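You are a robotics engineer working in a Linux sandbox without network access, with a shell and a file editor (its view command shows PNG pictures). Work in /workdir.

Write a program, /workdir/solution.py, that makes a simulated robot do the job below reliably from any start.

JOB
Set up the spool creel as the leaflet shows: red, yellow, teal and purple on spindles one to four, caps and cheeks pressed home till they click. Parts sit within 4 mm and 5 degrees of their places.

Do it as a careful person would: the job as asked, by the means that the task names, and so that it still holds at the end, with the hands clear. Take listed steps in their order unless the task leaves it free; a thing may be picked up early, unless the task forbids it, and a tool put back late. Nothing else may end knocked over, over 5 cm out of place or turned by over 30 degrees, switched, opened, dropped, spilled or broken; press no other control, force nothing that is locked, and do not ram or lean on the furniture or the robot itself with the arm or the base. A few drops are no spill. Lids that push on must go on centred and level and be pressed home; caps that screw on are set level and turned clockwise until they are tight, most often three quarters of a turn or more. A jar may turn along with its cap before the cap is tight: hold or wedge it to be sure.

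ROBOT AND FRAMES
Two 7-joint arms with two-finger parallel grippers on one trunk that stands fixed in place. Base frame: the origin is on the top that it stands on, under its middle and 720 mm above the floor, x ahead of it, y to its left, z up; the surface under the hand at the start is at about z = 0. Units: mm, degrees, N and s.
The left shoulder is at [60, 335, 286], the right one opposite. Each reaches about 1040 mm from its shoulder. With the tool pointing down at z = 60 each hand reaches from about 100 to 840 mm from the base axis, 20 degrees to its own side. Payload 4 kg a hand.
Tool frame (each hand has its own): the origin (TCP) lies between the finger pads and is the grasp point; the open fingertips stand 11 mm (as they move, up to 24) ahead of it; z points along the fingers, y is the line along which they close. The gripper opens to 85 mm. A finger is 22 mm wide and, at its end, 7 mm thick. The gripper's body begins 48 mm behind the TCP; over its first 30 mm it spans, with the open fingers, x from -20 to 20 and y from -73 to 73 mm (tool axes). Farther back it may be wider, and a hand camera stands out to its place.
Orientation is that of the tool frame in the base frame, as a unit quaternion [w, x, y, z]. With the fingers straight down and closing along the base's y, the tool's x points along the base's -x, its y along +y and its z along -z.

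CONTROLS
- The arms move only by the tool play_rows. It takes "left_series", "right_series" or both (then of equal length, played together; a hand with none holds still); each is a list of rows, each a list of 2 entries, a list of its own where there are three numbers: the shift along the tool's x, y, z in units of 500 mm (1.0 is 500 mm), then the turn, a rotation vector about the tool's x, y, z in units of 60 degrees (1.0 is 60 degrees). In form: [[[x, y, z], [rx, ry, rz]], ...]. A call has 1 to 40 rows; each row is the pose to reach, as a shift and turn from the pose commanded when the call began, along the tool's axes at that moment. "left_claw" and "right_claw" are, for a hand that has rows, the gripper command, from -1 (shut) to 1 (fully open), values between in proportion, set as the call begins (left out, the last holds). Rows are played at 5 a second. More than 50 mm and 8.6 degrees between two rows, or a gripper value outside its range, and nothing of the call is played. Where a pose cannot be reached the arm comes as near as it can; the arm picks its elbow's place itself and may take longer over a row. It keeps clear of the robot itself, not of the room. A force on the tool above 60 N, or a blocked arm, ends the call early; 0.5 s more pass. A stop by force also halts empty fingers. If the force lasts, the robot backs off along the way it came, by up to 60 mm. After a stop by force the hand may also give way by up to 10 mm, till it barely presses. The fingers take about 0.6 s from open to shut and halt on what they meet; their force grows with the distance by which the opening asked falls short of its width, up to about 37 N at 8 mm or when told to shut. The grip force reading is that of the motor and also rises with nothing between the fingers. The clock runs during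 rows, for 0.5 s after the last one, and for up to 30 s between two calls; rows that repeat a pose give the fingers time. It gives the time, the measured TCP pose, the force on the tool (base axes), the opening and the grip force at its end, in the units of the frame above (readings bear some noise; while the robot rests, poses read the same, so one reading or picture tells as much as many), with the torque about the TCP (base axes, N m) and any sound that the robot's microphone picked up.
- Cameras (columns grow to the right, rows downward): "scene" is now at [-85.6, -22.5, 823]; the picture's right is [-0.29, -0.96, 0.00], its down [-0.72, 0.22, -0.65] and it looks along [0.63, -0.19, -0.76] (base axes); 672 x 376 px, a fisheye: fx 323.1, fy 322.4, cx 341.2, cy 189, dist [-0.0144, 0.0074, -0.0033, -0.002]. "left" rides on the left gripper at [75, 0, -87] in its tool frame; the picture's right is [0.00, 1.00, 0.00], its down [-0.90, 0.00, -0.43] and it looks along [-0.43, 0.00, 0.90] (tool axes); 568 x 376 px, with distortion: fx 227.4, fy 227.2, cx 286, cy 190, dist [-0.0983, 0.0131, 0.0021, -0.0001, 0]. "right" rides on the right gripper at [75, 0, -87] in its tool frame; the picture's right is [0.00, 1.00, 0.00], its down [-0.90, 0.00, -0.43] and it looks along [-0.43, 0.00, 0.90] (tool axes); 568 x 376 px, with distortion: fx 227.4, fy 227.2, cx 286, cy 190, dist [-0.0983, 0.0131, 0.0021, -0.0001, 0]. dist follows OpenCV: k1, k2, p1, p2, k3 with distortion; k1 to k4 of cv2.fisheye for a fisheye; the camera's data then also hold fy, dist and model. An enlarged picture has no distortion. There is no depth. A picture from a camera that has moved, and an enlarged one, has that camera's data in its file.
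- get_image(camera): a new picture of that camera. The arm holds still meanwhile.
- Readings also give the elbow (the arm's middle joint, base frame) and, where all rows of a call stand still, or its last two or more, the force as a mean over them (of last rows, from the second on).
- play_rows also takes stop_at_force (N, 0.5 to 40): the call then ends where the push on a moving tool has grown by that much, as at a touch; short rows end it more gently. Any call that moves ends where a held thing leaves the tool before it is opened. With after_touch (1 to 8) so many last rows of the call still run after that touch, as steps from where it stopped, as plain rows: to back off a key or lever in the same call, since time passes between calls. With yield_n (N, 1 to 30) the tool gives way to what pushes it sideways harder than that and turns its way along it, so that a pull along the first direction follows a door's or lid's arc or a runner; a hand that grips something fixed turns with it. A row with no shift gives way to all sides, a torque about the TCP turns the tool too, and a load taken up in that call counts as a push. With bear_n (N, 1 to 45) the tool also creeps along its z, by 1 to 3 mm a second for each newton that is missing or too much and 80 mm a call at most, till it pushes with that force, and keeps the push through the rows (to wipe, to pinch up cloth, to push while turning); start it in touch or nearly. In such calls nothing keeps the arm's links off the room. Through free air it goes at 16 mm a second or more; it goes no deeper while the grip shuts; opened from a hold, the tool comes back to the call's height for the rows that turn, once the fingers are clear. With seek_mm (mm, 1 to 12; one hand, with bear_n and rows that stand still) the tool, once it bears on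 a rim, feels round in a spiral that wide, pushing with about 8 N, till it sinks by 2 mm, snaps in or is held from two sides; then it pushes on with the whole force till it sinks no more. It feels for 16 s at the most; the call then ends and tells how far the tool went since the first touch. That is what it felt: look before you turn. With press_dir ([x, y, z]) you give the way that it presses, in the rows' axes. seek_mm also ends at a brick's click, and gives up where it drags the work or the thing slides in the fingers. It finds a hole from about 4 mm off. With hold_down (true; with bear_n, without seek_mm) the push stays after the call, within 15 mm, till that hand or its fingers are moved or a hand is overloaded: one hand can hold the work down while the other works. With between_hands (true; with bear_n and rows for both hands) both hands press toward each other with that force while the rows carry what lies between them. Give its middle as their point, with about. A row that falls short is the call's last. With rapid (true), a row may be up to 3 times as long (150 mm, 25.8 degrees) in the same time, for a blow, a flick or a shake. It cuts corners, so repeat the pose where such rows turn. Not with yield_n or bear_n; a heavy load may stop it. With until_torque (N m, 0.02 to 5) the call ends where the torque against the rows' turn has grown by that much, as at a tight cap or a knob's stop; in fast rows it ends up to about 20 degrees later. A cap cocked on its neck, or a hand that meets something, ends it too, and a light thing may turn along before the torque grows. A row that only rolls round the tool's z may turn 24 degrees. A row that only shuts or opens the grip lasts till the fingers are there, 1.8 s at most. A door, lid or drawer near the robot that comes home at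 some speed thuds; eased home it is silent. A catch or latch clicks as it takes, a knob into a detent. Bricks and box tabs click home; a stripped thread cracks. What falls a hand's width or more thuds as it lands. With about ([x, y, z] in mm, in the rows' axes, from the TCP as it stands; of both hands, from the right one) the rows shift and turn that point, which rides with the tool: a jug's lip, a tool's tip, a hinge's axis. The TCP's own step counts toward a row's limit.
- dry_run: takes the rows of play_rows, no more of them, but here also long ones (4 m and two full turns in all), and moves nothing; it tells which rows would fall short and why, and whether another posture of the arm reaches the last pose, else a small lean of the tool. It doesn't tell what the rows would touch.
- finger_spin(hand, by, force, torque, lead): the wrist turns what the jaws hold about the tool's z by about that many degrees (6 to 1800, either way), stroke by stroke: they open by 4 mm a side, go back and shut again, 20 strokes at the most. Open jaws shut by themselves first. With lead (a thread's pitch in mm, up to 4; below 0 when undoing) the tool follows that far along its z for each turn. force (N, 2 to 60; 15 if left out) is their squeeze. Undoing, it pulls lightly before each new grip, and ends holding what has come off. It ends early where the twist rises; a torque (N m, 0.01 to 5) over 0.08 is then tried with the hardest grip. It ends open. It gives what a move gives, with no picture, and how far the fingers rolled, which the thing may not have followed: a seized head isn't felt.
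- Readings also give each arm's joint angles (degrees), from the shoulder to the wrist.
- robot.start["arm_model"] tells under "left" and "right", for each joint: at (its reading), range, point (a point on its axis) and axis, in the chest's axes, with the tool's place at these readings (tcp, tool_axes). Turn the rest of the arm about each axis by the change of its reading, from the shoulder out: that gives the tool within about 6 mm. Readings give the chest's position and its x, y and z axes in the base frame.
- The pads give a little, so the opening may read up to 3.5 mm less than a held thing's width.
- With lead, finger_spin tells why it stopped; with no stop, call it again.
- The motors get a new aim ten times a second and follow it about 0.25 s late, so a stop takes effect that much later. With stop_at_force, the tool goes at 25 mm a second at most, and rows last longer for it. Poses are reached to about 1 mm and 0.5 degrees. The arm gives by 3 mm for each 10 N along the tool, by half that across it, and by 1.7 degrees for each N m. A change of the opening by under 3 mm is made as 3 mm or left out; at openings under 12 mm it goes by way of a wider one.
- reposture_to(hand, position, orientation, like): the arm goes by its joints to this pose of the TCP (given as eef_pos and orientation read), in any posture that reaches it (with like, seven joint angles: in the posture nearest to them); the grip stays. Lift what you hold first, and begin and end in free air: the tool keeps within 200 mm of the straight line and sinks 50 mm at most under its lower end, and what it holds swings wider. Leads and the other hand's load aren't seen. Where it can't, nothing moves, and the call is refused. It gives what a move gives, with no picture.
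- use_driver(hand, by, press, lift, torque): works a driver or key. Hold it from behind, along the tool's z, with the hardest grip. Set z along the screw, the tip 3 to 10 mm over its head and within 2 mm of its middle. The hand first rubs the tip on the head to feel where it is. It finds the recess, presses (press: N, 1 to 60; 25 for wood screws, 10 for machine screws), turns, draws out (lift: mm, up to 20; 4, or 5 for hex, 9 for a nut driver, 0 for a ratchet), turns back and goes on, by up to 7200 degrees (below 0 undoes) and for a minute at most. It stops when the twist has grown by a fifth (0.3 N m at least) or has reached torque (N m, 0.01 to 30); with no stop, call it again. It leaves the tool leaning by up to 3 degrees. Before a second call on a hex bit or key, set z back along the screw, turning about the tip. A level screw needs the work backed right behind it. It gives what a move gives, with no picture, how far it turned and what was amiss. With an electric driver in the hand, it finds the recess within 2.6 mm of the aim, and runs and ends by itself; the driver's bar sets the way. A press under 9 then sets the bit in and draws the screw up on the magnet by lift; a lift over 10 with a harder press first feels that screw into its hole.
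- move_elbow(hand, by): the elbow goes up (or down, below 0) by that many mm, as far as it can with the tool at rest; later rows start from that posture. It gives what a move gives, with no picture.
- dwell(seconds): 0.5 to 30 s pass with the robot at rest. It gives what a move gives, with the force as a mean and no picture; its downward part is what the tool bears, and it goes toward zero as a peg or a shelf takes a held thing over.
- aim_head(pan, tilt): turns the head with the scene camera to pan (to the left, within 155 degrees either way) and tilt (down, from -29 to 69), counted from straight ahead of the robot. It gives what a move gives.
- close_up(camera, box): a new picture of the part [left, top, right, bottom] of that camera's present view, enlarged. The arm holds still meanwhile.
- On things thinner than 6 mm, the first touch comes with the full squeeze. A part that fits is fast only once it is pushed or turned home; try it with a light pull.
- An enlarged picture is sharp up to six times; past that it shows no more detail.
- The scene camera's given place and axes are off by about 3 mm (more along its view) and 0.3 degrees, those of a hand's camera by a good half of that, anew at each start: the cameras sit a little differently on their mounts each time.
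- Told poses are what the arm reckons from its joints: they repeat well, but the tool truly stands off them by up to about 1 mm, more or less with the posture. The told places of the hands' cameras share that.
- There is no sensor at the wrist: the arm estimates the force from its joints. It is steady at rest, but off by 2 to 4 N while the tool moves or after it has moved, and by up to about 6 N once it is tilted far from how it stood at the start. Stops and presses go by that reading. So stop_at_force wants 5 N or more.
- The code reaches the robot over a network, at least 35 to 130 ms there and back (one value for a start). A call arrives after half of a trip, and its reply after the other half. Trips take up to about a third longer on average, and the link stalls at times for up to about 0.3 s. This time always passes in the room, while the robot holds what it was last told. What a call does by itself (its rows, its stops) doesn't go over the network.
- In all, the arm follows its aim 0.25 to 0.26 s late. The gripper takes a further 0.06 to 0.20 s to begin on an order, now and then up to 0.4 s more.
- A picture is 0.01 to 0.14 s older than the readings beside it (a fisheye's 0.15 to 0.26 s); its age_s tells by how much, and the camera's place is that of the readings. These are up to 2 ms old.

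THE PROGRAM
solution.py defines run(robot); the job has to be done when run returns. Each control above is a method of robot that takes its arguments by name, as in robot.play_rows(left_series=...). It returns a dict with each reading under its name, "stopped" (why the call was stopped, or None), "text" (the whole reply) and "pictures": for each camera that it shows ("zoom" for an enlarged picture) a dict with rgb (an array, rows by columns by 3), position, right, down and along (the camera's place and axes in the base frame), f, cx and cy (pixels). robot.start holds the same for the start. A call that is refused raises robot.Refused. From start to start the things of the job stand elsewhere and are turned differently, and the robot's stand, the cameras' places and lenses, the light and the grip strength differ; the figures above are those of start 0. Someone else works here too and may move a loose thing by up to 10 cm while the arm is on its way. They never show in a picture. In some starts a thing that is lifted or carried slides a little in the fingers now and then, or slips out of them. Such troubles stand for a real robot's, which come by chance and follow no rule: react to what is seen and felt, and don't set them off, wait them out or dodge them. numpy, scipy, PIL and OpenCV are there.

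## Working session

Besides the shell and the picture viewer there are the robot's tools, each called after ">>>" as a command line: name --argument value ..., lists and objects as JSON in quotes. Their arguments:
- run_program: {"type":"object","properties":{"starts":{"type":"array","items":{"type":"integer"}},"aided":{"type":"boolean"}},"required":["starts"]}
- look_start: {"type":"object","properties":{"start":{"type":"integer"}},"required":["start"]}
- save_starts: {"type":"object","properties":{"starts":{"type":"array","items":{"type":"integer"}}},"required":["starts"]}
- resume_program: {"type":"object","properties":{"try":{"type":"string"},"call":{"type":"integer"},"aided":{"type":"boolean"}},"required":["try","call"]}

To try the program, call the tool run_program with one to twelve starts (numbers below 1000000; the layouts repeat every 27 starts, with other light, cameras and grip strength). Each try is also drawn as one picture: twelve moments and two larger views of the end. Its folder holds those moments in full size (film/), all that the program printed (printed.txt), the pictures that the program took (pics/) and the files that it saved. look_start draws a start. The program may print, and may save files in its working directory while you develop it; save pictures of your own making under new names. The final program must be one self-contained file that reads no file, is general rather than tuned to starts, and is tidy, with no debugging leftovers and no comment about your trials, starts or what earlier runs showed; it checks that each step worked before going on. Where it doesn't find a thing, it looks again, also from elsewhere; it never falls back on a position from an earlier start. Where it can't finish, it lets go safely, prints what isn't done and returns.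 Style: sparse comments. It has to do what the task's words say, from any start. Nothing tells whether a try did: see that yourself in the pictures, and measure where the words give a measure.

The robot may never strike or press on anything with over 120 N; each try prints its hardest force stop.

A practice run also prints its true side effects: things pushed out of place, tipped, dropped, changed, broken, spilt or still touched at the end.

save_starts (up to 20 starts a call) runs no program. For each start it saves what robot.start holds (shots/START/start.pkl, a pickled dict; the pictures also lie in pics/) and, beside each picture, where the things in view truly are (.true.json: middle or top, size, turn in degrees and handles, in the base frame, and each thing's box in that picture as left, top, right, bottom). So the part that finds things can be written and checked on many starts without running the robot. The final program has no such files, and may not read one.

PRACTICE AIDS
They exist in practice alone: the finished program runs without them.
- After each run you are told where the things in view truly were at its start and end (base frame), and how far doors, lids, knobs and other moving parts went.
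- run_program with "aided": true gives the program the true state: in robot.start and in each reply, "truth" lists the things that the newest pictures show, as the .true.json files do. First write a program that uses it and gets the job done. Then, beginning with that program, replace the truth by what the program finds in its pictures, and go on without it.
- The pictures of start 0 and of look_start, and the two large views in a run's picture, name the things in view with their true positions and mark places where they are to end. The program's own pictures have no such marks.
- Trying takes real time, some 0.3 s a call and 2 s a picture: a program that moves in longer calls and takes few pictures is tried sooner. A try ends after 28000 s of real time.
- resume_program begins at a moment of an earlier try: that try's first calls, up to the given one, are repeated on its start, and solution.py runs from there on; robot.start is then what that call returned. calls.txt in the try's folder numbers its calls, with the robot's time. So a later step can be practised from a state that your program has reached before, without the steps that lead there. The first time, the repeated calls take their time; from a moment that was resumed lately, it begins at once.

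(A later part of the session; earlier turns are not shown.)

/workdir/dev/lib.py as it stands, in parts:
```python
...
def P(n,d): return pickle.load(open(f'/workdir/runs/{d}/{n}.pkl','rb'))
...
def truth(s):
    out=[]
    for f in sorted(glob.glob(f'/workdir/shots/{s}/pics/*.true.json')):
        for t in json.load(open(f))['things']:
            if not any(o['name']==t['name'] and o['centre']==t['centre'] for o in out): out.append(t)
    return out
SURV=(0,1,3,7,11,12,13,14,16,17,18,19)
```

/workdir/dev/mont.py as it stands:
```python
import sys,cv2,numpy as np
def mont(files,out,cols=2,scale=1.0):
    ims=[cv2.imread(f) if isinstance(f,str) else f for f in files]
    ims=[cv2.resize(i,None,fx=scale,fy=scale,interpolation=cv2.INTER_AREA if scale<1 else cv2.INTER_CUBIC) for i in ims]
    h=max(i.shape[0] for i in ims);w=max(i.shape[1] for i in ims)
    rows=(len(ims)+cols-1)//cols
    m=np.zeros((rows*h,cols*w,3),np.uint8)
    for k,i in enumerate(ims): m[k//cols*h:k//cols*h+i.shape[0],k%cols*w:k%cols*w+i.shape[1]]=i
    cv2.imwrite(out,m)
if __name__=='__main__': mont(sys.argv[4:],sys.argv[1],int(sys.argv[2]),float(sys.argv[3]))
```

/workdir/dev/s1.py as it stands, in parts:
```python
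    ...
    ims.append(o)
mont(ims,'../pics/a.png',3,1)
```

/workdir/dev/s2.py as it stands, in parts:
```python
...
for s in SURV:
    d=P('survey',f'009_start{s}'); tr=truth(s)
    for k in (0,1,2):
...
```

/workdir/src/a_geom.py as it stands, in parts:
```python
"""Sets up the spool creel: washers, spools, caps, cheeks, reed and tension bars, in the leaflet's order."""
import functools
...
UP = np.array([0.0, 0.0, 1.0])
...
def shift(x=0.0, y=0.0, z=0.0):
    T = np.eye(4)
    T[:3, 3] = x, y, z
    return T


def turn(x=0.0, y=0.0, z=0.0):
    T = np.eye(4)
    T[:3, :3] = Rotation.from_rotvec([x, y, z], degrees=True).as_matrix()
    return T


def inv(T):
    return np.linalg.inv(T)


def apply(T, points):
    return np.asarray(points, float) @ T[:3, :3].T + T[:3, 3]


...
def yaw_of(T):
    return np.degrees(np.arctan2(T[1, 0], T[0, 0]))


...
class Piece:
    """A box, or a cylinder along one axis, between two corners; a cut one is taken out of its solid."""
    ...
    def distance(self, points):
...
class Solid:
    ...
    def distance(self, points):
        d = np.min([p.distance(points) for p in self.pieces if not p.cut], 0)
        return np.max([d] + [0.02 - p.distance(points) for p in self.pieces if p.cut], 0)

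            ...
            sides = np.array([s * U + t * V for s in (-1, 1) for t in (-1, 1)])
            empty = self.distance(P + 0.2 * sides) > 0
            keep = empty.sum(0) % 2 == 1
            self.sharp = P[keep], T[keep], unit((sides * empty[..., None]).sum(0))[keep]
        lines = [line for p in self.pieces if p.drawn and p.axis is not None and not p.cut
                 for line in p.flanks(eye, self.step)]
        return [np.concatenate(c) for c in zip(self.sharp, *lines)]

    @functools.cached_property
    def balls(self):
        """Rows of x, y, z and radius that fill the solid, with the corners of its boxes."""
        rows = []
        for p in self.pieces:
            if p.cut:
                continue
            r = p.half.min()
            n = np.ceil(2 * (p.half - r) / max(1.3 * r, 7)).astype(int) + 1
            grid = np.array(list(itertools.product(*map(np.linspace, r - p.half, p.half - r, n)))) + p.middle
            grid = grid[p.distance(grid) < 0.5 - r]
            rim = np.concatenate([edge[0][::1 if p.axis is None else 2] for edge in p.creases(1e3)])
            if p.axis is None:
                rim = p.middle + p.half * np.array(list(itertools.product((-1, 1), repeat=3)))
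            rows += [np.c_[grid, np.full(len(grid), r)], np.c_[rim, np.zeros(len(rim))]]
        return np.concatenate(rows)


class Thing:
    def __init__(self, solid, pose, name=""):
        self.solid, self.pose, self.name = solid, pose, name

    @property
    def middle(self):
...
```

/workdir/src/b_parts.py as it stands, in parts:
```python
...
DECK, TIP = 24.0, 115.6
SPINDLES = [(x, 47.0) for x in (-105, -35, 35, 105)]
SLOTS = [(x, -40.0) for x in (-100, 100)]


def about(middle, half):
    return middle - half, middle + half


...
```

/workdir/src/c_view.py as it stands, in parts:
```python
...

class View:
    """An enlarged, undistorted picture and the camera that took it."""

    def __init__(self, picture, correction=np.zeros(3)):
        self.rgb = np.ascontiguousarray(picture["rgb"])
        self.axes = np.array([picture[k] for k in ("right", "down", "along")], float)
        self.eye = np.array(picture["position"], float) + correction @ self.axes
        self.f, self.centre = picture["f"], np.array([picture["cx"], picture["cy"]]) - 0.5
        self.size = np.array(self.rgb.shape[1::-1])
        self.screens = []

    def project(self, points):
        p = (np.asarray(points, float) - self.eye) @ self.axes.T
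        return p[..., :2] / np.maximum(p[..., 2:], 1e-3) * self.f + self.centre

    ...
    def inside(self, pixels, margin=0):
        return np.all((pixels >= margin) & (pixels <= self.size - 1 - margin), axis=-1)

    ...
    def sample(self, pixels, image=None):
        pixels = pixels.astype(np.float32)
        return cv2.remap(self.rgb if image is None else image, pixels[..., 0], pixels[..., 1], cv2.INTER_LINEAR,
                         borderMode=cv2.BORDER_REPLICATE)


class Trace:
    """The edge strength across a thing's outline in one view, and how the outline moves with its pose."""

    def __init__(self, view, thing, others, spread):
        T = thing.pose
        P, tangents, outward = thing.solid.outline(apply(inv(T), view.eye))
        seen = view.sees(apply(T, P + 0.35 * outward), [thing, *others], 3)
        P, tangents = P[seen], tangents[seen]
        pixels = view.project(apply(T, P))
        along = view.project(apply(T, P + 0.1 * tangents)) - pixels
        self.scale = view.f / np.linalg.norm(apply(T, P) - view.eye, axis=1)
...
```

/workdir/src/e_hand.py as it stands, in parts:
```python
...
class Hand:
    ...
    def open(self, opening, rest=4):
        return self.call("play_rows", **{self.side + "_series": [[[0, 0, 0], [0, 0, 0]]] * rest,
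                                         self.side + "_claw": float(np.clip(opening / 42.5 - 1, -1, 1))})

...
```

```bash
cd /workdir/dev; cat > s3.py <<'EOF'
from lib import *
ims=[]
def ortho(v,T,z,xr,yr,res=.6):
    G=np.stack(np.broadcast_arrays(np.arange(*xr,res)[None],np.arange(yr[1],yr[0],-res)[:,None],float(z)),-1)
    o=v.sample(v.project(apply(T,G)))[...,::-1]; o=(255*(o/255.)**.6).astype('u1').copy()
    for x in range(-300,300,20):
        if xr[0]<x<xr[1]: c=int((x-xr[0])/res); cv2.line(o,(c,0),(c,8),(0,0,255)); x%40 or cv2.putText(o,str(x),(c-12,20),0,.35,(0,0,255))
        if yr[0]<x<yr[1]: c=int((yr[1]-x)/res); cv2.line(o,(0,c),(8,c),(0,0,255)); x%40 or cv2.putText(o,str(x),(10,c+4),0,.35,(0,0,255))
    return o
for s,k in((18,1),(19,0),(12,0)):
    d=P('survey',f'009_start{s}'); tr=truth(s); v=View(d[k])
    t=[t for t in tr if t['name']=='reed'][0]; T=shift(*t['centre'][:2])@turn(z=t['yaw'])
    print(s,[(t['name'][:7],apply(inv(T),t['centre']).round()) for t in tr if t['name'] in('tension bar','slotted cheek')])
    ims.append(ortho(v,T,6,(-160,160),(-60,240)))
for s,k in((0,1),(1,1),(13,1)):
    d=P('survey',f'009_start{s}'); tr=truth(s); v=View(d[k])
    w=[t for t in tr if 'washer' in t['name']]; T=shift(*np.mean([t['centre'][:2] for t in w],0))@turn(z=w[0]['yaw']+90); print(len(w))
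    ims.append(ortho(v,T,7,(-160,160),(-100,200)))
mont(ims,'../pics/a.png',3,1)
EOF
python s3.py; python - <<'EOF'
import sys; sys.path.insert(0,'/workdir/dev')
from lib import *
for s in range(20):
    tr=truth(s); t=[t for t in tr if t['name']=='reed']
    if not t: continue
    t=t[0];T=shift(*t['centre'][:2])@turn(z=t['yaw'])
    print(s,len(tr),[(t['name'][:3],*apply(inv(T),t['centre']).round().astype(int).tolist()) for t in tr if t['name'] in('tension bar','slotted cheek')],[(t['centre'],t['yaw'],t['size']) for t in tr if t['name']=='leaflet'])
EOF
```

```text
18 [('tension', array([  0., 111.,  21.])), ('tension', array([ 0., 56., 21.])), ('slotted', array([-65., 180.,  43.])), ('slotted', array([ 46., 181.,  43.]))]
19 [('tension', array([  1., 110.,  21.])), ('tension', array([-0., 55., 21.])), ('slotted', array([-65., 180.,  43.]))]
12 [('tension', array([ -1., 111.,  21.])), ('tension', array([-1., 55., 21.]))]
4
4
4
0 16 [('ten', -1, 111, 21), ('ten', -1, 57, 21)] []
1 16 [('ten', -1, 111, 21), ('ten', -1, 56, 21)] []
2 16 [('ten', -1, 110, 21), ('ten', -1, 56, 21)] []
3 16 [('ten', 1, 110, 21), ('ten', 0, 56, 21)] []
4 16 [('ten', 0, 110, 21), ('ten', 0, 56, 21)] []
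5 16 [('ten', 0, 110, 21), ('ten', 0, 55, 21)] []
6 16 [('ten', 0, 110, 21), ('ten', 1, 56, 21)] []
7 16 [('ten', -1, 111, 21), ('ten', -1, 56, 21), ('slo', -65, 181, 43)] []
8 16 [('ten', 0, 111, 21), ('ten', 0, 56, 21)] []
9 16 [('ten', 1, 111, 21), ('ten', 0, 56, 21)] []
10 16 [('ten', 0, 111, 21), ('ten', 0, 56, 21)] []
11 16 [('ten', -1, 110, 21), ('ten', 0, 55, 21)] []
12 16 [('ten', -1, 111, 21), ('ten', -1, 55, 21)] []
13 16 [('ten', -1, 111, 21), ('ten', 0, 56, 21)] []
14 16 [('ten', 0, 111, 21), ('ten', 0, 56, 21), ('slo', -65, 181, 43), ('slo', 45, 180, 43)] [([592.0, 84.0, 133.0], -95.0, [420.0, 193.0, 265.0])]
15 16 [('ten', 0, 110, 21), ('ten', 0, 55, 21), ('slo', -65, 180, 43)] []
16 16 [('ten', 0, 111, 21), ('ten', 0, 56, 21), ('slo', -65, 180, 43)] []
17 16 [('ten', -1, 110, 21), ('ten', -1, 55, 21), ('slo', -67, 179, 43)] []
18 16 [('ten', 0, 111, 21), ('ten', 0, 56, 21), ('slo', -65, 180, 43), ('slo', 46, 181, 43)] [([531.0, 108.0, 133.0], -82.0, [420.0, 193.0, 265.0])]
19 16 [('ten', 1, 110, 21), ('ten', 0, 55, 21), ('slo', -65, 180, 43)] []
```

View /workdir/pics/a.png

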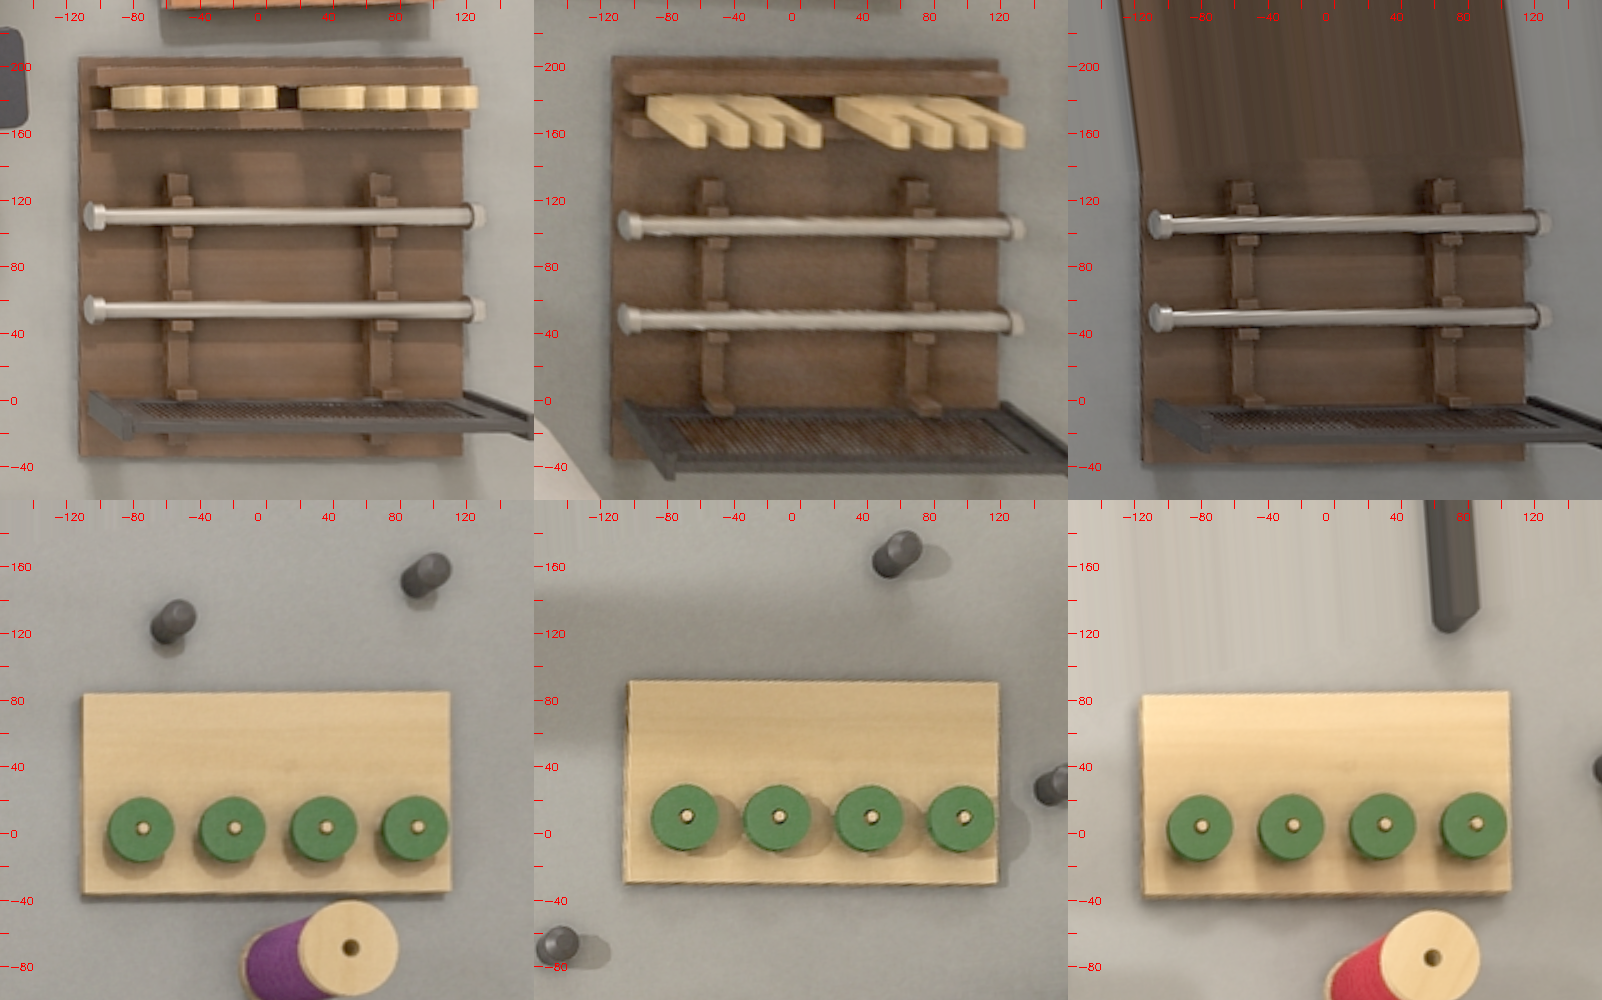

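```bash
cd /workdir; python - <<'EOF'
import re
p='src/c_view.py'; s=open(p).read()
s=s.replace('''    def __init__(self, picture, correction=np.zeros(3)):
        self.rgb = np.ascontiguousarray(picture["rgb"])
        self.axes = np.array([picture[k] for k in ("right", "down", "along")], float)
        self.eye = np.array(picture["position"], float) + correction @ self.axes
''','''    def __init__(self, picture, correction=np.eye(4), screens=()):
        self.rgb = np.ascontiguousarray(picture["rgb"])
        self.axes = np.array([picture[k] for k in ("right", "down", "along")], float) @ correction[:3, :3].T
        self.eye = apply(correction, picture["position"])
''').replace("self.screens = []","self.screens = screens")
s=s.replace('''

class Trace:''','''
    @functools.cached_property
    def tone(self):
        """Log red to green, blue to green and brightness, against the table's grey."""
        rgb = np.log(cv2.GaussianBlur(self.rgb.astype(np.float32), (0, 0), 0.6) + 3)
        tone = np.dstack([rgb[..., 0] - rgb[..., 1], rgb[..., 2] - rgb[..., 1], rgb.mean(2)])
        points = grid((0, 650), (-420, 480), 12.0)
        pixels = self.project(points)
        table = self.sample(pixels, tone)[self.inside(pixels)]
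        if len(table) < 150:
            table = tone[::4, ::4].reshape(-1, 3)
        off = np.linalg.norm(table[:, :2] - [0.02, -0.06], axis=1)
        table = table[off <= max(0.17, np.percentile(off, 10))]
        return tone - np.median(table[table[:, 2] > np.percentile(table[:, 2], 75) - 0.7], 0)

    def likeness(self, colour, points):
        """From 0 to 1, how much the picture shows that colour at each point of a grid."""
        mean, stray = COLOURS[colour]
        pixels = self.project(points)
        return np.exp(-0.5 * (((self.sample(pixels, self.tone) - mean) / stray) ** 2).sum(-1)) * self.inside(pixels)


class Trace:''')
s=s.replace('''class View:''','''COLOURS = {
    "pale": ((0.03, -0.03, 0.55), (0.13, 0.13, 0.4)),
    "black": ((0.04, 0.0, -1.2), (0.14, 0.14, 0.5)),
    "orange": ((0.49, -0.44, -0.3), (0.12, 0.16, 0.45)),
    "wood": ((0.19, -0.37, 0.1), (0.11, 0.14, 0.55)),
    "brown": ((0.32, -0.26, -1.1), (0.14, 0.17, 0.5)),
    "green": ((-0.47, -0.56, -0.7), (0.2, 0.22, 0.6)),
    "red": ((1.6, 0.2, -1.1), (0.45, 0.35, 0.8)),
    "yellow": ((0.3, -1.7, -0.8), (0.2, 0.45, 0.8)),
    "teal": ((-1.35, 0.0, -1.1), (0.5, 0.2, 0.8)),
    "purple": ((0.8, 0.82, -1.0), (0.3, 0.3, 0.8)),
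}


def grid(x, y, step):
    return np.stack(np.meshgrid(np.arange(x[0], x[1] + step / 2, step), np.arange(y[0], y[1] + step / 2, step), 0.0,
                                indexing="ij"), -1)[:, :, 0]


class View:''')
open(p,'w').write(s)
EOF
cat > src/c_xfind.py <<'EOF'


# ---------------------------------------------------------------- finding things by their colours

def patch(x, y):
    return Solid(Piece(x, y, 1))


def ring(inner, outer):
    return Solid(Piece(outer, outer, 1, axis=2), *[Piece(inner, inner, 2, axis=2, cut=True)] * (inner > 0))


def border(x, y, inner, outer):
    def grown(by, **cut):
        return Piece(*[np.array((-s, s) if np.isscalar(s) else s) + (-by, by) for s in (x, y)], 1, **cut)
    return Solid(grown(outer), grown(inner, cut=True))


class Pattern:
    """Marks (colour, height, weight, area) that together tell a thing from above."""

    def __init__(self, *marks, step=2.0, yaws=(0,), least=0.4, spacing=20.0):
        self.marks, self.step, self.yaws, self.least, self.spacing = marks, step, yaws, least, spacing
        self.reach = step * np.ceil(max(np.linalg.norm(m[3].middle) + m[3].radius for m in marks) / step)

    def search(self, views, x, y, z=0.0):
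        """Scores and poses within these spans of x and y, the best first."""
        around = grid((-self.reach, self.reach), (-self.reach, self.reach), self.step)
        points = grid(np.add(x, (-self.reach, self.reach)), np.add(y, (-self.reach, self.reach)), self.step)
        maps = {(colour, height): np.max([v.likeness(colour, points + UP * (z + height)) for v in views], 0).astype(np.float32)
                for colour, height in {mark[:2] for mark in self.marks}}
        scores = 0
        for colour, height, weight, area in self.marks:
            masks = [(area.distance(apply(turn(z=-yaw), around)) < 0).astype(np.float32) for yaw in self.yaws]
            scores += weight * np.array([cv2.matchTemplate(maps[colour, height], m / m.sum(), cv2.TM_CCORR) for m in masks])
        best, found = scores.max(0), []
        centres = points[len(around) // 2:, len(around) // 2:][:best.shape[0], :best.shape[1]]
        while best.max() > self.least and len(found) < 20:
            at = np.unravel_index(best.argmax(), best.shape)
            found.append((best[at], shift(*centres[at] + UP * z) @ turn(z=self.yaws[scores[:, at[0], at[1]].argmax()])))
            best[np.linalg.norm(centres - centres[at], axis=-1) < self.spacing] = -np.inf
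        return found


ALL_ROUND = range(0, 360, 4)
PATTERNS = {
    "base": Pattern(("orange", DECK, 1, patch(143, 78)), ("orange", DECK, -0.7, border(145, 80, 4, 24)),
                    ("orange", DECK, -0.25, Solid(*[Piece(about(x, 6), about(y, 18), 1) for x, y in SLOTS])),
                    step=4.0, yaws=ALL_ROUND, least=0.3, spacing=400),
    "rack": Pattern(("brown", 8, 1, patch(112, 117)), ("brown", 8, -0.5, border(115, 120, 4, 24)),
                    ("wood", 35, 0.5, Solid(*[Piece(about(x, 34), about(y, 6), 1) for x, y in CHEEK_PLACES])),
                    step=4.0, yaws=ALL_ROUND, least=0.4, spacing=400),
    "board": Pattern(("wood", 8, 0.8, patch(108, (25, 83))), ("wood", 8, -0.5, border(110, (-35, 85), 4, 20)),
                     ("green", 21, 0.8, Solid(*[Piece(about(x, 17), 17, 1, axis=2) for x, _ in PEGS])),
                     step=4.0, yaws=ALL_ROUND, least=0.8, spacing=400),
    "leaflet": Pattern(("pale", 10, 1, patch(205, (-96, -86))), ("pale", 0, -1, patch(205, (-118, -102))),
                       *[("pale", z, weight, Solid(*[Piece(about(s * x, 7), about(z * 0.36 - 96, 12), 1) for s in (-1, 1)]))
                         for z in (30, 70) for x, weight in ((202, 0.3), (222, -0.3))],
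                       step=4.0, yaws=range(-130, -49, 2), least=0.15, spacing=900),
    "far wall": Pattern(("pale", 0, 1, patch((10, 34), 450)), ("pale", 0, -1, patch((-24, 0), 450)),
                        step=4.0, least=-1, spacing=900),
    "side wall": Pattern(("pale", 0, 1, patch(160, (-34, -10))), ("pale", 0, -1, patch(160, (0, 24))),
                         step=4.0, least=-1, spacing=900),
    "washer": Pattern(("green", 5, 1, ring(7, 17)), ("green", 5, -1, ring(24, 29)), least=0.35, spacing=30),
    "spool": Pattern(("wood", 70, 1, ring(8, 23)), ("wood", 70, -0.7, ring(0, 3.5)), ("wood", 70, -0.5, ring(30, 38)),
                     least=0.25, spacing=40),
    "cap": Pattern(("black", 12, 1, ring(0, 8)), ("black", 12, -1, ring(19, 25)), least=0.3, spacing=19),
}
EOF
python - <<'EOF'
p='/workdir/src/b_parts.py'; s=open(p).read()
s=s.replace('''SLOTS = [(x, -40.0) for x in (-100, 100)]
''','''SLOTS = [(x, -40.0) for x in (-100, 100)]
PEGS = [(x, 0.0) for x in (-81, -27, 27, 81)]
CHEEK_PLACES = [(-65.0, 95.0), (45.0, 95.0)]
''')
s+='''BOARD = Solid(Piece(110, (-35, 85), (0, 8)), *[Piece(about(x, 3), 3, (7, 28), axis=2, drawn=False) for x, _ in PEGS], step=3)
RACK = Solid(Piece(115, 120, (0, 6)), Piece(110, (79, 111), (5, 20), drawn=False),
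             *[Piece(about(x, 6), (-110, 50), (5, 28), drawn=False) for x in (-60, 60)], step=3)
LEAFLET = Solid(*[Piece(212, 99 - 0.36 * z, (z, z + 38), drawn=False) for z in range(0, 266, 38)])
'''
open(p,'w').write(s)
EOF
cd dev; cat > s4.py <<'EOF'
from lib import *
ims=[]
for s in SURV:
    d=P('survey',f'009_start{s}'); tr=truth(s); vs=[View(d[k]) for k in range(3)]
    out=[];t0=time.time()
    for n,p in PATTERNS.items():
        area={'far wall':((600,880),(0,0)),'side wall':((500,500),(-900,-380)),'leaflet':((400,720),(-400,400))}.get(n,((0,700),(-760,760)))
        r=p.search(vs,*area,z=16 if n=='washer' else 0)
        key={'rack':'reed','board':'washer'}.get(n,n)
        C=[t for t in tr if key in t['name']]
        if n in('washer','spool','cap'):
            o=[]
            for sc,T in r:
                e=min([np.linalg.norm(T[:2,3]-t['centre'][:2]) for t in C]+[999]); o.append('%.2f'%sc+('(%d)'%e if e<20 else '@%d,%d'%tuple(T[:2,3])))
            out.append(f'\n    {n} {len(C)}: '+' '.join(o))
        else:
            for sc,T in r[:1]:
                if n=='rack': T=T@shift(0,-85)
                o='%s %.2f '%(n,sc)
                if C:
                    c=np.mean([t['centre'][:2] for t in C],0); o+='%s %d;'%((T[:2,3]-c).round(),(yaw_of(T)-C[0]['yaw']-90*(n=='board')+180)%360-180)
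                else: o+='@%s %d;'%(T[:2,3].round(),yaw_of(T))
                out.append(o)
    print(s,'%.1fs'%(time.time()-t0),*out)
EOF
python s4.py
```

```text
0 5.2s base 0.88 [ 1. -2.] 1; rack 0.84 [7. 2.] 0; board 1.46 [-1.  0.] 0; leaflet 0.87 @[ 584. -236.] -92; far wall 0.26 @[740.   0.] 0; side wall 0.53 @[ 500. -792.] 0; 
    washer 4: 0.98(2) 0.97(2) 0.97(0) 0.97(0) 
    spool 4: 0.96(1) 0.95(1) 0.94(1) 0.89(1) 0.36@328,-418 0.36@234,-398 0.34@210,184 0.33@606,-76 0.32@362,184 0.32@516,-304 0.31@518,-366 0.30@260,184 0.28@190,-402 0.27@308,184 
    cap 4: 0.83(8) 0.79@656,-228 0.77(5) 0.77@672,-196 0.75(7) 0.73@544,-126 0.71@534,-148 0.66(6) 0.63@234,-638 0.52@254,-640 0.49@352,-654 0.49@428,-668 0.49@308,-646 0.46@284,-646 0.45@380,-658 0.42@92,-24 0.39@410,-660 0.39@332,-652 0.37@22,286 0.34@556,-110
1 5.2s base 0.85 [5. 4.] -2; rack 0.86 [8. 4.] 1; board 1.50 [7. 3.] 0; leaflet 1.07 @[ 580. -212.] -96; far wall 0.28 @[752.   0.] 0; side wall 0.56 @[ 500. -788.] 0; 
    washer 4: 0.98(7) 0.98(7) 0.98(7) 0.97(7) 
    spool 4: 0.93(6) 0.92(7) 0.92(5) 0.90(7) 0.44@338,-404 0.43@230,-410 0.38@270,-408 0.37@220,198 0.36@508,-278 0.36@504,-338 0.35@378,182 0.34@618,-48 0.34@380,-402 0.29@254,168 0.28@302,164 0.27@336,186 
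    cap 4: 0.77(9) 0.76@656,-200 0.76(9) 0.76@678,-168 0.72(5) 0.72(5) 0.68@540,-120 0.62@554,-92 0.51@228,-618 0.49@250,-650 0.49@474,-638 0.48@670,-186 0.45@272,-648 0.45@344,-644 0.44@292,-648 0.43@388,-642 0.43@318,-646 0.43@12,-34 0.43@94,-18 0.41@454,-638
3 5.1s base 0.88 [-2.  2.] 2; rack 1.05 [-7.  2.] -2; board 1.34 [3. 2.] 0; leaflet 1.01 @[604.  60.] -88; far wall 0.29 @[740.   0.] 0; side wall 0.71 @[ 500. -540.] 0; 
    washer 4: 0.96(0) 0.96(0) 0.96(0) 0.96(2) 
    spool 4: 0.96(2) 0.94(2) 0.93(3) 0.62(2) 0.37@540,-14 0.37@218,416 0.37@542,-74 0.36@368,416 0.35@170,-188 0.33@616,242 0.30@314,-134 0.29@266,416 0.28@318,416 0.28@214,-184 0.27@256,-142 
    cap 4: 0.78(8) 0.78(8) 0.77(2) 0.65(2) 0.64@560,188 0.61@690,148 0.58@256,-388 0.58@442,-342 0.57@220,-394 0.56@550,156 0.55@386,-356 0.55@676,112 0.54@328,-370 0.54@362,-362 0.53@276,-384 0.52@298,-378 0.51@422,-338 0.47@410,-322 0.46@250,112 0.46@248,210
7 4.9s base 0.86 [4. 0.] -1; rack 0.96 [2. 4.] -1; board 1.35 [ 3. -4.] 2; leaflet 0.92 @[584. -72.] -94; far wall 0.21 @[816.   0.] 0; side wall 0.60 @[ 500. -692.] 0; 
    washer 4: 0.97(4) 0.97(4) 0.97(4) 0.97(4) 
    spool 4: 0.95(5) 0.94(6) 0.94(5) 0.93(5) 0.49@184,-314 0.44@290,-284 0.39@326,282 0.36@222,356 0.34@174,288 0.34@608,104 0.34@222,286 0.34@272,286 0.32@508,-198 0.32@510,-138 
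    cap 3: 0.84(7) 0.82(5) 0.75@652,-36 0.67@238,-546 0.67@672,-2 0.63(10) 0.63@548,58 0.63@534,26 0.54@496,160 0.53@442,-486 0.49@260,-540 0.48@280,-534 0.47@354,-512 0.46@332,-518 0.45@386,172 0.45@422,-492 0.44@374,-506 0.43@304,-526 0.42@664,-20 0.42@394,-500
11 5.0s base 0.74 [-1. -3.] 0; rack 0.99 [-4. -2.] 0; board 1.09 [-3. -6.] 0; leaflet 0.89 @[ 588. -152.] -86; far wall 0.20 @[732.   0.] 0; side wall 0.60 @[ 500. -692.] 0; 
    washer 4: 0.97(8) 0.97(7) 0.95(6) 0.93(6) 
    spool 4: 0.96(7) 0.95(8) 0.93(3) 0.85(8) 0.40@282,282 0.34@230,284 0.33@588,10 0.32@136,282 0.31@180,284 0.30@534,-286 0.30@526,-226 0.30@216,-254 0.30@318,-258 0.28@390,-244 0.25@284,-236 
    cap 4: 0.84(14) 0.83(12) 0.77(14) 0.75(7) 0.74@652,-134 0.69@664,-102 0.68@218,-442 0.67@536,-40 0.65@526,-70 0.64@232,-462 0.58@456,-478 0.57@274,-466 0.57@302,-468 0.55@360,-472 0.54@340,-470 0.52@414,-476 0.52@434,-476 0.51@236,-218 0.51@382,-474 0.41@252,-464
12 5.1s base 0.85 [-3. -6.] -1; rack 1.04 [-5. -2.] -1; board 1.02 [-0. -5.] -2; leaflet 0.83 @[592.  92.] -89; far wall 0.19 @[744.   0.] 0; side wall 0.78 @[ 500. -496.] 0; 
    washer 4: 0.95(3) 0.95(3) 0.94(2) 0.88(3) 
    spool 4: 0.95(3) 0.94(1) 0.89(3) 0.82(3) 0.39@354,472 0.34@608,278 0.33@300,468 0.31@252,464 0.31@524,18 0.30@526,-42 
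    cap 4: 0.84(9) 0.80@664,150 0.80(7) 0.80(8) 0.79@678,188 0.75@552,226 0.73@538,188 0.71@214,-258 0.70@460,-296 0.64@544,208 0.60(8) 0.56@424,-282 0.56@672,168 0.53@232,-266 0.51@20,286 0.42@90,-26 0.40@266,-272 0.39@298,-276 0.38@388,-286 0.38@364,-284
13 5.0s base 0.85 [0. 1.] -1; rack 0.97 [9. 6.] 4; board 1.41 [-7. -2.] 0; leaflet 1.03 @[596. -96.] -94; far wall 0.25 @[736.   0.] 0; side wall 0.72 @[ 500. -692.] 0; 
    washer 4: 0.96(5) 0.96(6) 0.96(6) 0.95(6) 
    spool 4: 0.92(5) 0.92(5) 0.87(3) 0.87(5) 0.51@190,-338 0.39@522,-222 0.39@288,-294 0.37@524,-162 0.35@196,266 0.34@630,78 0.32@356,288 0.31@244,264 0.29@294,260 
    cap 4: 0.84(15) 0.78(11) 0.78(10) 0.70(3) 0.62@674,-64 0.60@466,-478 0.58@694,-26 0.57@268,-568 0.56@306,-506 0.54@244,-540 0.53@570,34 0.52@554,2 0.50@262,-526 0.49@298,-558 0.47@378,-520 0.46@324,-498 0.46@316,-550 0.45@348,-534 0.45@432,-496 0.45@686,-44
14 5.1s base 0.85 [-1. -4.] 1; rack 1.04 [ 4. -1.] 2; board 1.23 [ 0. -2.] 1; leaflet 0.95 [ 4. -8.] -3; far wall 0.19 @[744.   0.] 0; side wall 0.72 @[ 500. -496.] 0; 
    washer 4: 0.95(4) 0.95(3) 0.95(4) 0.94(5) 
    spool 4: 0.94(2) 0.92(2) 0.91(2) 0.40@408,464 0.37(3) 0.35@354,466 0.34@258,466 0.34@638,270 0.33@184,-166 0.31@514,-44 0.31@222,-150 0.31@306,468 0.31@284,-120 0.31@520,16 0.28@318,-86 
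    cap 1: 0.86@234,698 0.80@674,142 0.78@146,350 0.77@696,178 0.72@574,224 0.69@558,190 0.61@400,-306 0.58@462,-278 0.58@346,-328 0.57@296,-348 0.56@372,-318 0.55@420,-298 0.53@316,-340 0.53@246,-340 0.52@258,-360 0.52@686,160 0.44@278,-356 0.44@438,-290 0.41@2,32 0.41@436,-264
16 5.1s base 0.87 [ 4. -2.] 1; rack 1.00 [3. 2.] 1; board 1.08 [ 8. -2.] 2; leaflet 0.86 @[588. -60.] -102; far wall 0.12 @[752.   0.] 0; side wall 0.56 @[ 500. -700.] 0; 
    washer 4: 0.98(7) 0.98(7) 0.98(5) 0.98(7) 
    spool 4: 0.97(3) 0.64(6) 0.58(5) 0.50@182,-322 0.45@282,-284 0.35@424,274 0.34@372,276 0.34@496,-176 0.34@506,-116 0.33@322,278 0.33@272,280 0.33@652,120 
    cap 3: 0.79(6) 0.79(6) 0.77(4) 0.68@676,-16 0.66@698,16 0.65@236,-552 0.61@564,50 0.60@582,78 0.56@446,-486 0.52@268,-546 0.52@234,-514 0.48@344,-520 0.47@282,-498 0.46@316,-530 0.45@380,-508 0.44@288,-540 0.44@92,286 0.43@408,-498 0.42@690,-2 0.41@92,-22
17 5.1s base 0.86 [-3.  3.] -1; rack 1.07 [-1.  7.] 2; leaflet 0.85 @[596.   8.] -92; far wall 0.17 @[696.   0.] 0; side wall 0.70 @[ 500. -588.] 0; 
    washer 3: 0.96(5) 0.96(5) 0.35(2) 
    spool 4: 0.92(4) 0.92(5) 0.92(4) 0.91(5) 0.40@256,392 0.36@620,190 0.34@170,384 0.34@528,-122 0.33@524,-60 0.31@318,-214 0.30@356,-196 0.29@182,-224 0.27@210,386 0.27@250,-200 
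    cap 4: 0.83(5) 0.80(4) 0.74(4) 0.73@562,142 0.71@670,56 0.68@688,92 0.63@220,-432 0.62@204,-416 0.61@548,108 0.59@440,-422 0.58(4) 0.58@334,-428 0.58@256,-432 0.56@354,-428 0.55@290,-430 0.54@380,-426 0.52@680,74 0.51@310,-430 0.49@400,-426 0.46@420,-422
18 5.1s base 0.83 [3. 4.] 1; rack 1.05 [1. 2.] 0; leaflet 0.79 [5. 0.] -2; far wall 0.15 @[616.   0.] 0; side wall 0.76 @[ 500. -444.] 0; 
    washer 1: 0.96(1) 
    spool 4: 0.92(2) 0.89(1) 0.81(2) 0.34@224,476 0.34@532,294 0.33@478,32 0.32@486,-28 
    cap 4: 0.83(5) 0.81(5) 0.80(4) 0.80@606,206 0.79@594,168 0.78(4) 0.72@472,200 0.71@480,236 0.67@382,-228 0.66@30,284 0.61@142,-204 0.59@352,-218 0.53@602,186 0.52@194,26 0.52@484,350 0.51@504,358 0.48@0,36 0.45@84,280 0.44@272,18 0.44@324,16
19 5.1s base 0.83 [1. 0.] 0; rack 1.08 [4. 1.] 1; board 1.34 [0. 2.] 0; leaflet 0.97 @[608. -12.] -98; far wall 0.28 @[744.   0.] 0; side wall 0.68 @[ 500. -596.] 0; 
    washer 4: 0.96(4) 0.96(4) 0.96(3) 0.96(4) 
    spool 4: 0.96(3) 0.95(5) 0.93(5) 0.92(4) 0.38@362,372 0.36@528,-74 0.35@524,-136 0.35@208,372 0.34@650,172 0.33@346,-194 0.31@308,372 0.31@384,-174 0.30@258,372 0.30@236,-200 0.28@284,-182 
    cap 3: 0.80(1) 0.80(3) 0.73(2) 0.66@686,36 0.61@568,94 0.60@484,-400 0.59@586,128 0.57@368,-406 0.55@406,-404 0.55@244,-410 0.54@226,-388 0.53@348,-406 0.53@298,-408 0.52@464,-396 0.51@328,-408 0.46@700,62 0.46@278,-410 0.43@88,-20 0.42@426,-404 0.41@448,-384
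```

```bash
cd /workdir/dev; cat > s5.py <<'EOF'
from lib import *
im=np.full((900,1500,3),255,'u1')
for i,s in enumerate(SURV):
    d=P('survey',f'009_start{s}'); vs=[View(d[k]) for k in range(3)]
    G=grid((600,880),(-420,440),2.); T=np.full(G.shape,np.nan)
    for v in vs:
        u=v.project(G); m=v.inside(u); T[m]=v.sample(u,v.tone)[m]
    L=T[...,2]
    # ridge: darker than both sides
    r=np.minimum(L[:-8],L[8:])-L[4:-4]
    prof=np.nanmean(np.clip(r,-.1,.1),1)
    stp=np.nanmean(np.clip(L[8:]-L[:-8],-.2,.2),1)
    print(s,'ridge',608+2*np.nanargmax(prof),np.sort(prof)[-1].round(3),'step',608+2*np.nanargmax(stp),np.nanmax(stp).round(3))
    ox,oy=i%3*500,i//3*225
    for y,c in((np.nanmedian(L,1)*200,(0,0,0)),(np.r_[[0]*4,prof]*1000,(0,0,255)),(np.r_[[0]*4,stp]*500,(255,0,0))):
        cv2.polylines(im,[np.c_[ox+np.arange(len(y))*3.4,oy+130-np.nan_to_num(y)].astype('i4')],0,c)
    cv2.putText(im,str(s),(ox+5,oy+20),0,.6,(0,0,0))
cv2.imwrite('../pics/a.png',im)
EOF
python s5.py 2>&1 | grep -v -i warn
```

```text
0 ridge 734 0.05 step 748 0.134
1 ridge 746 0.041 step 750 0.114
3 ridge 734 0.029 step 738 0.073
7 ridge 746 0.051 step 754 0.108
11 ridge 728 0.035 step 734 0.09
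12 ridge 732 0.026 step 842 0.076
13 ridge 732 0.017 step 734 0.073
14 ridge 738 0.025 step 852 0.087
16 ridge 742 0.025 step 750 0.074
17 ridge 766 0.029 step 748 0.087
18 ridge 688 0.022 step 702 0.065
19 ridge 740 0.027 step 744 0.09
```

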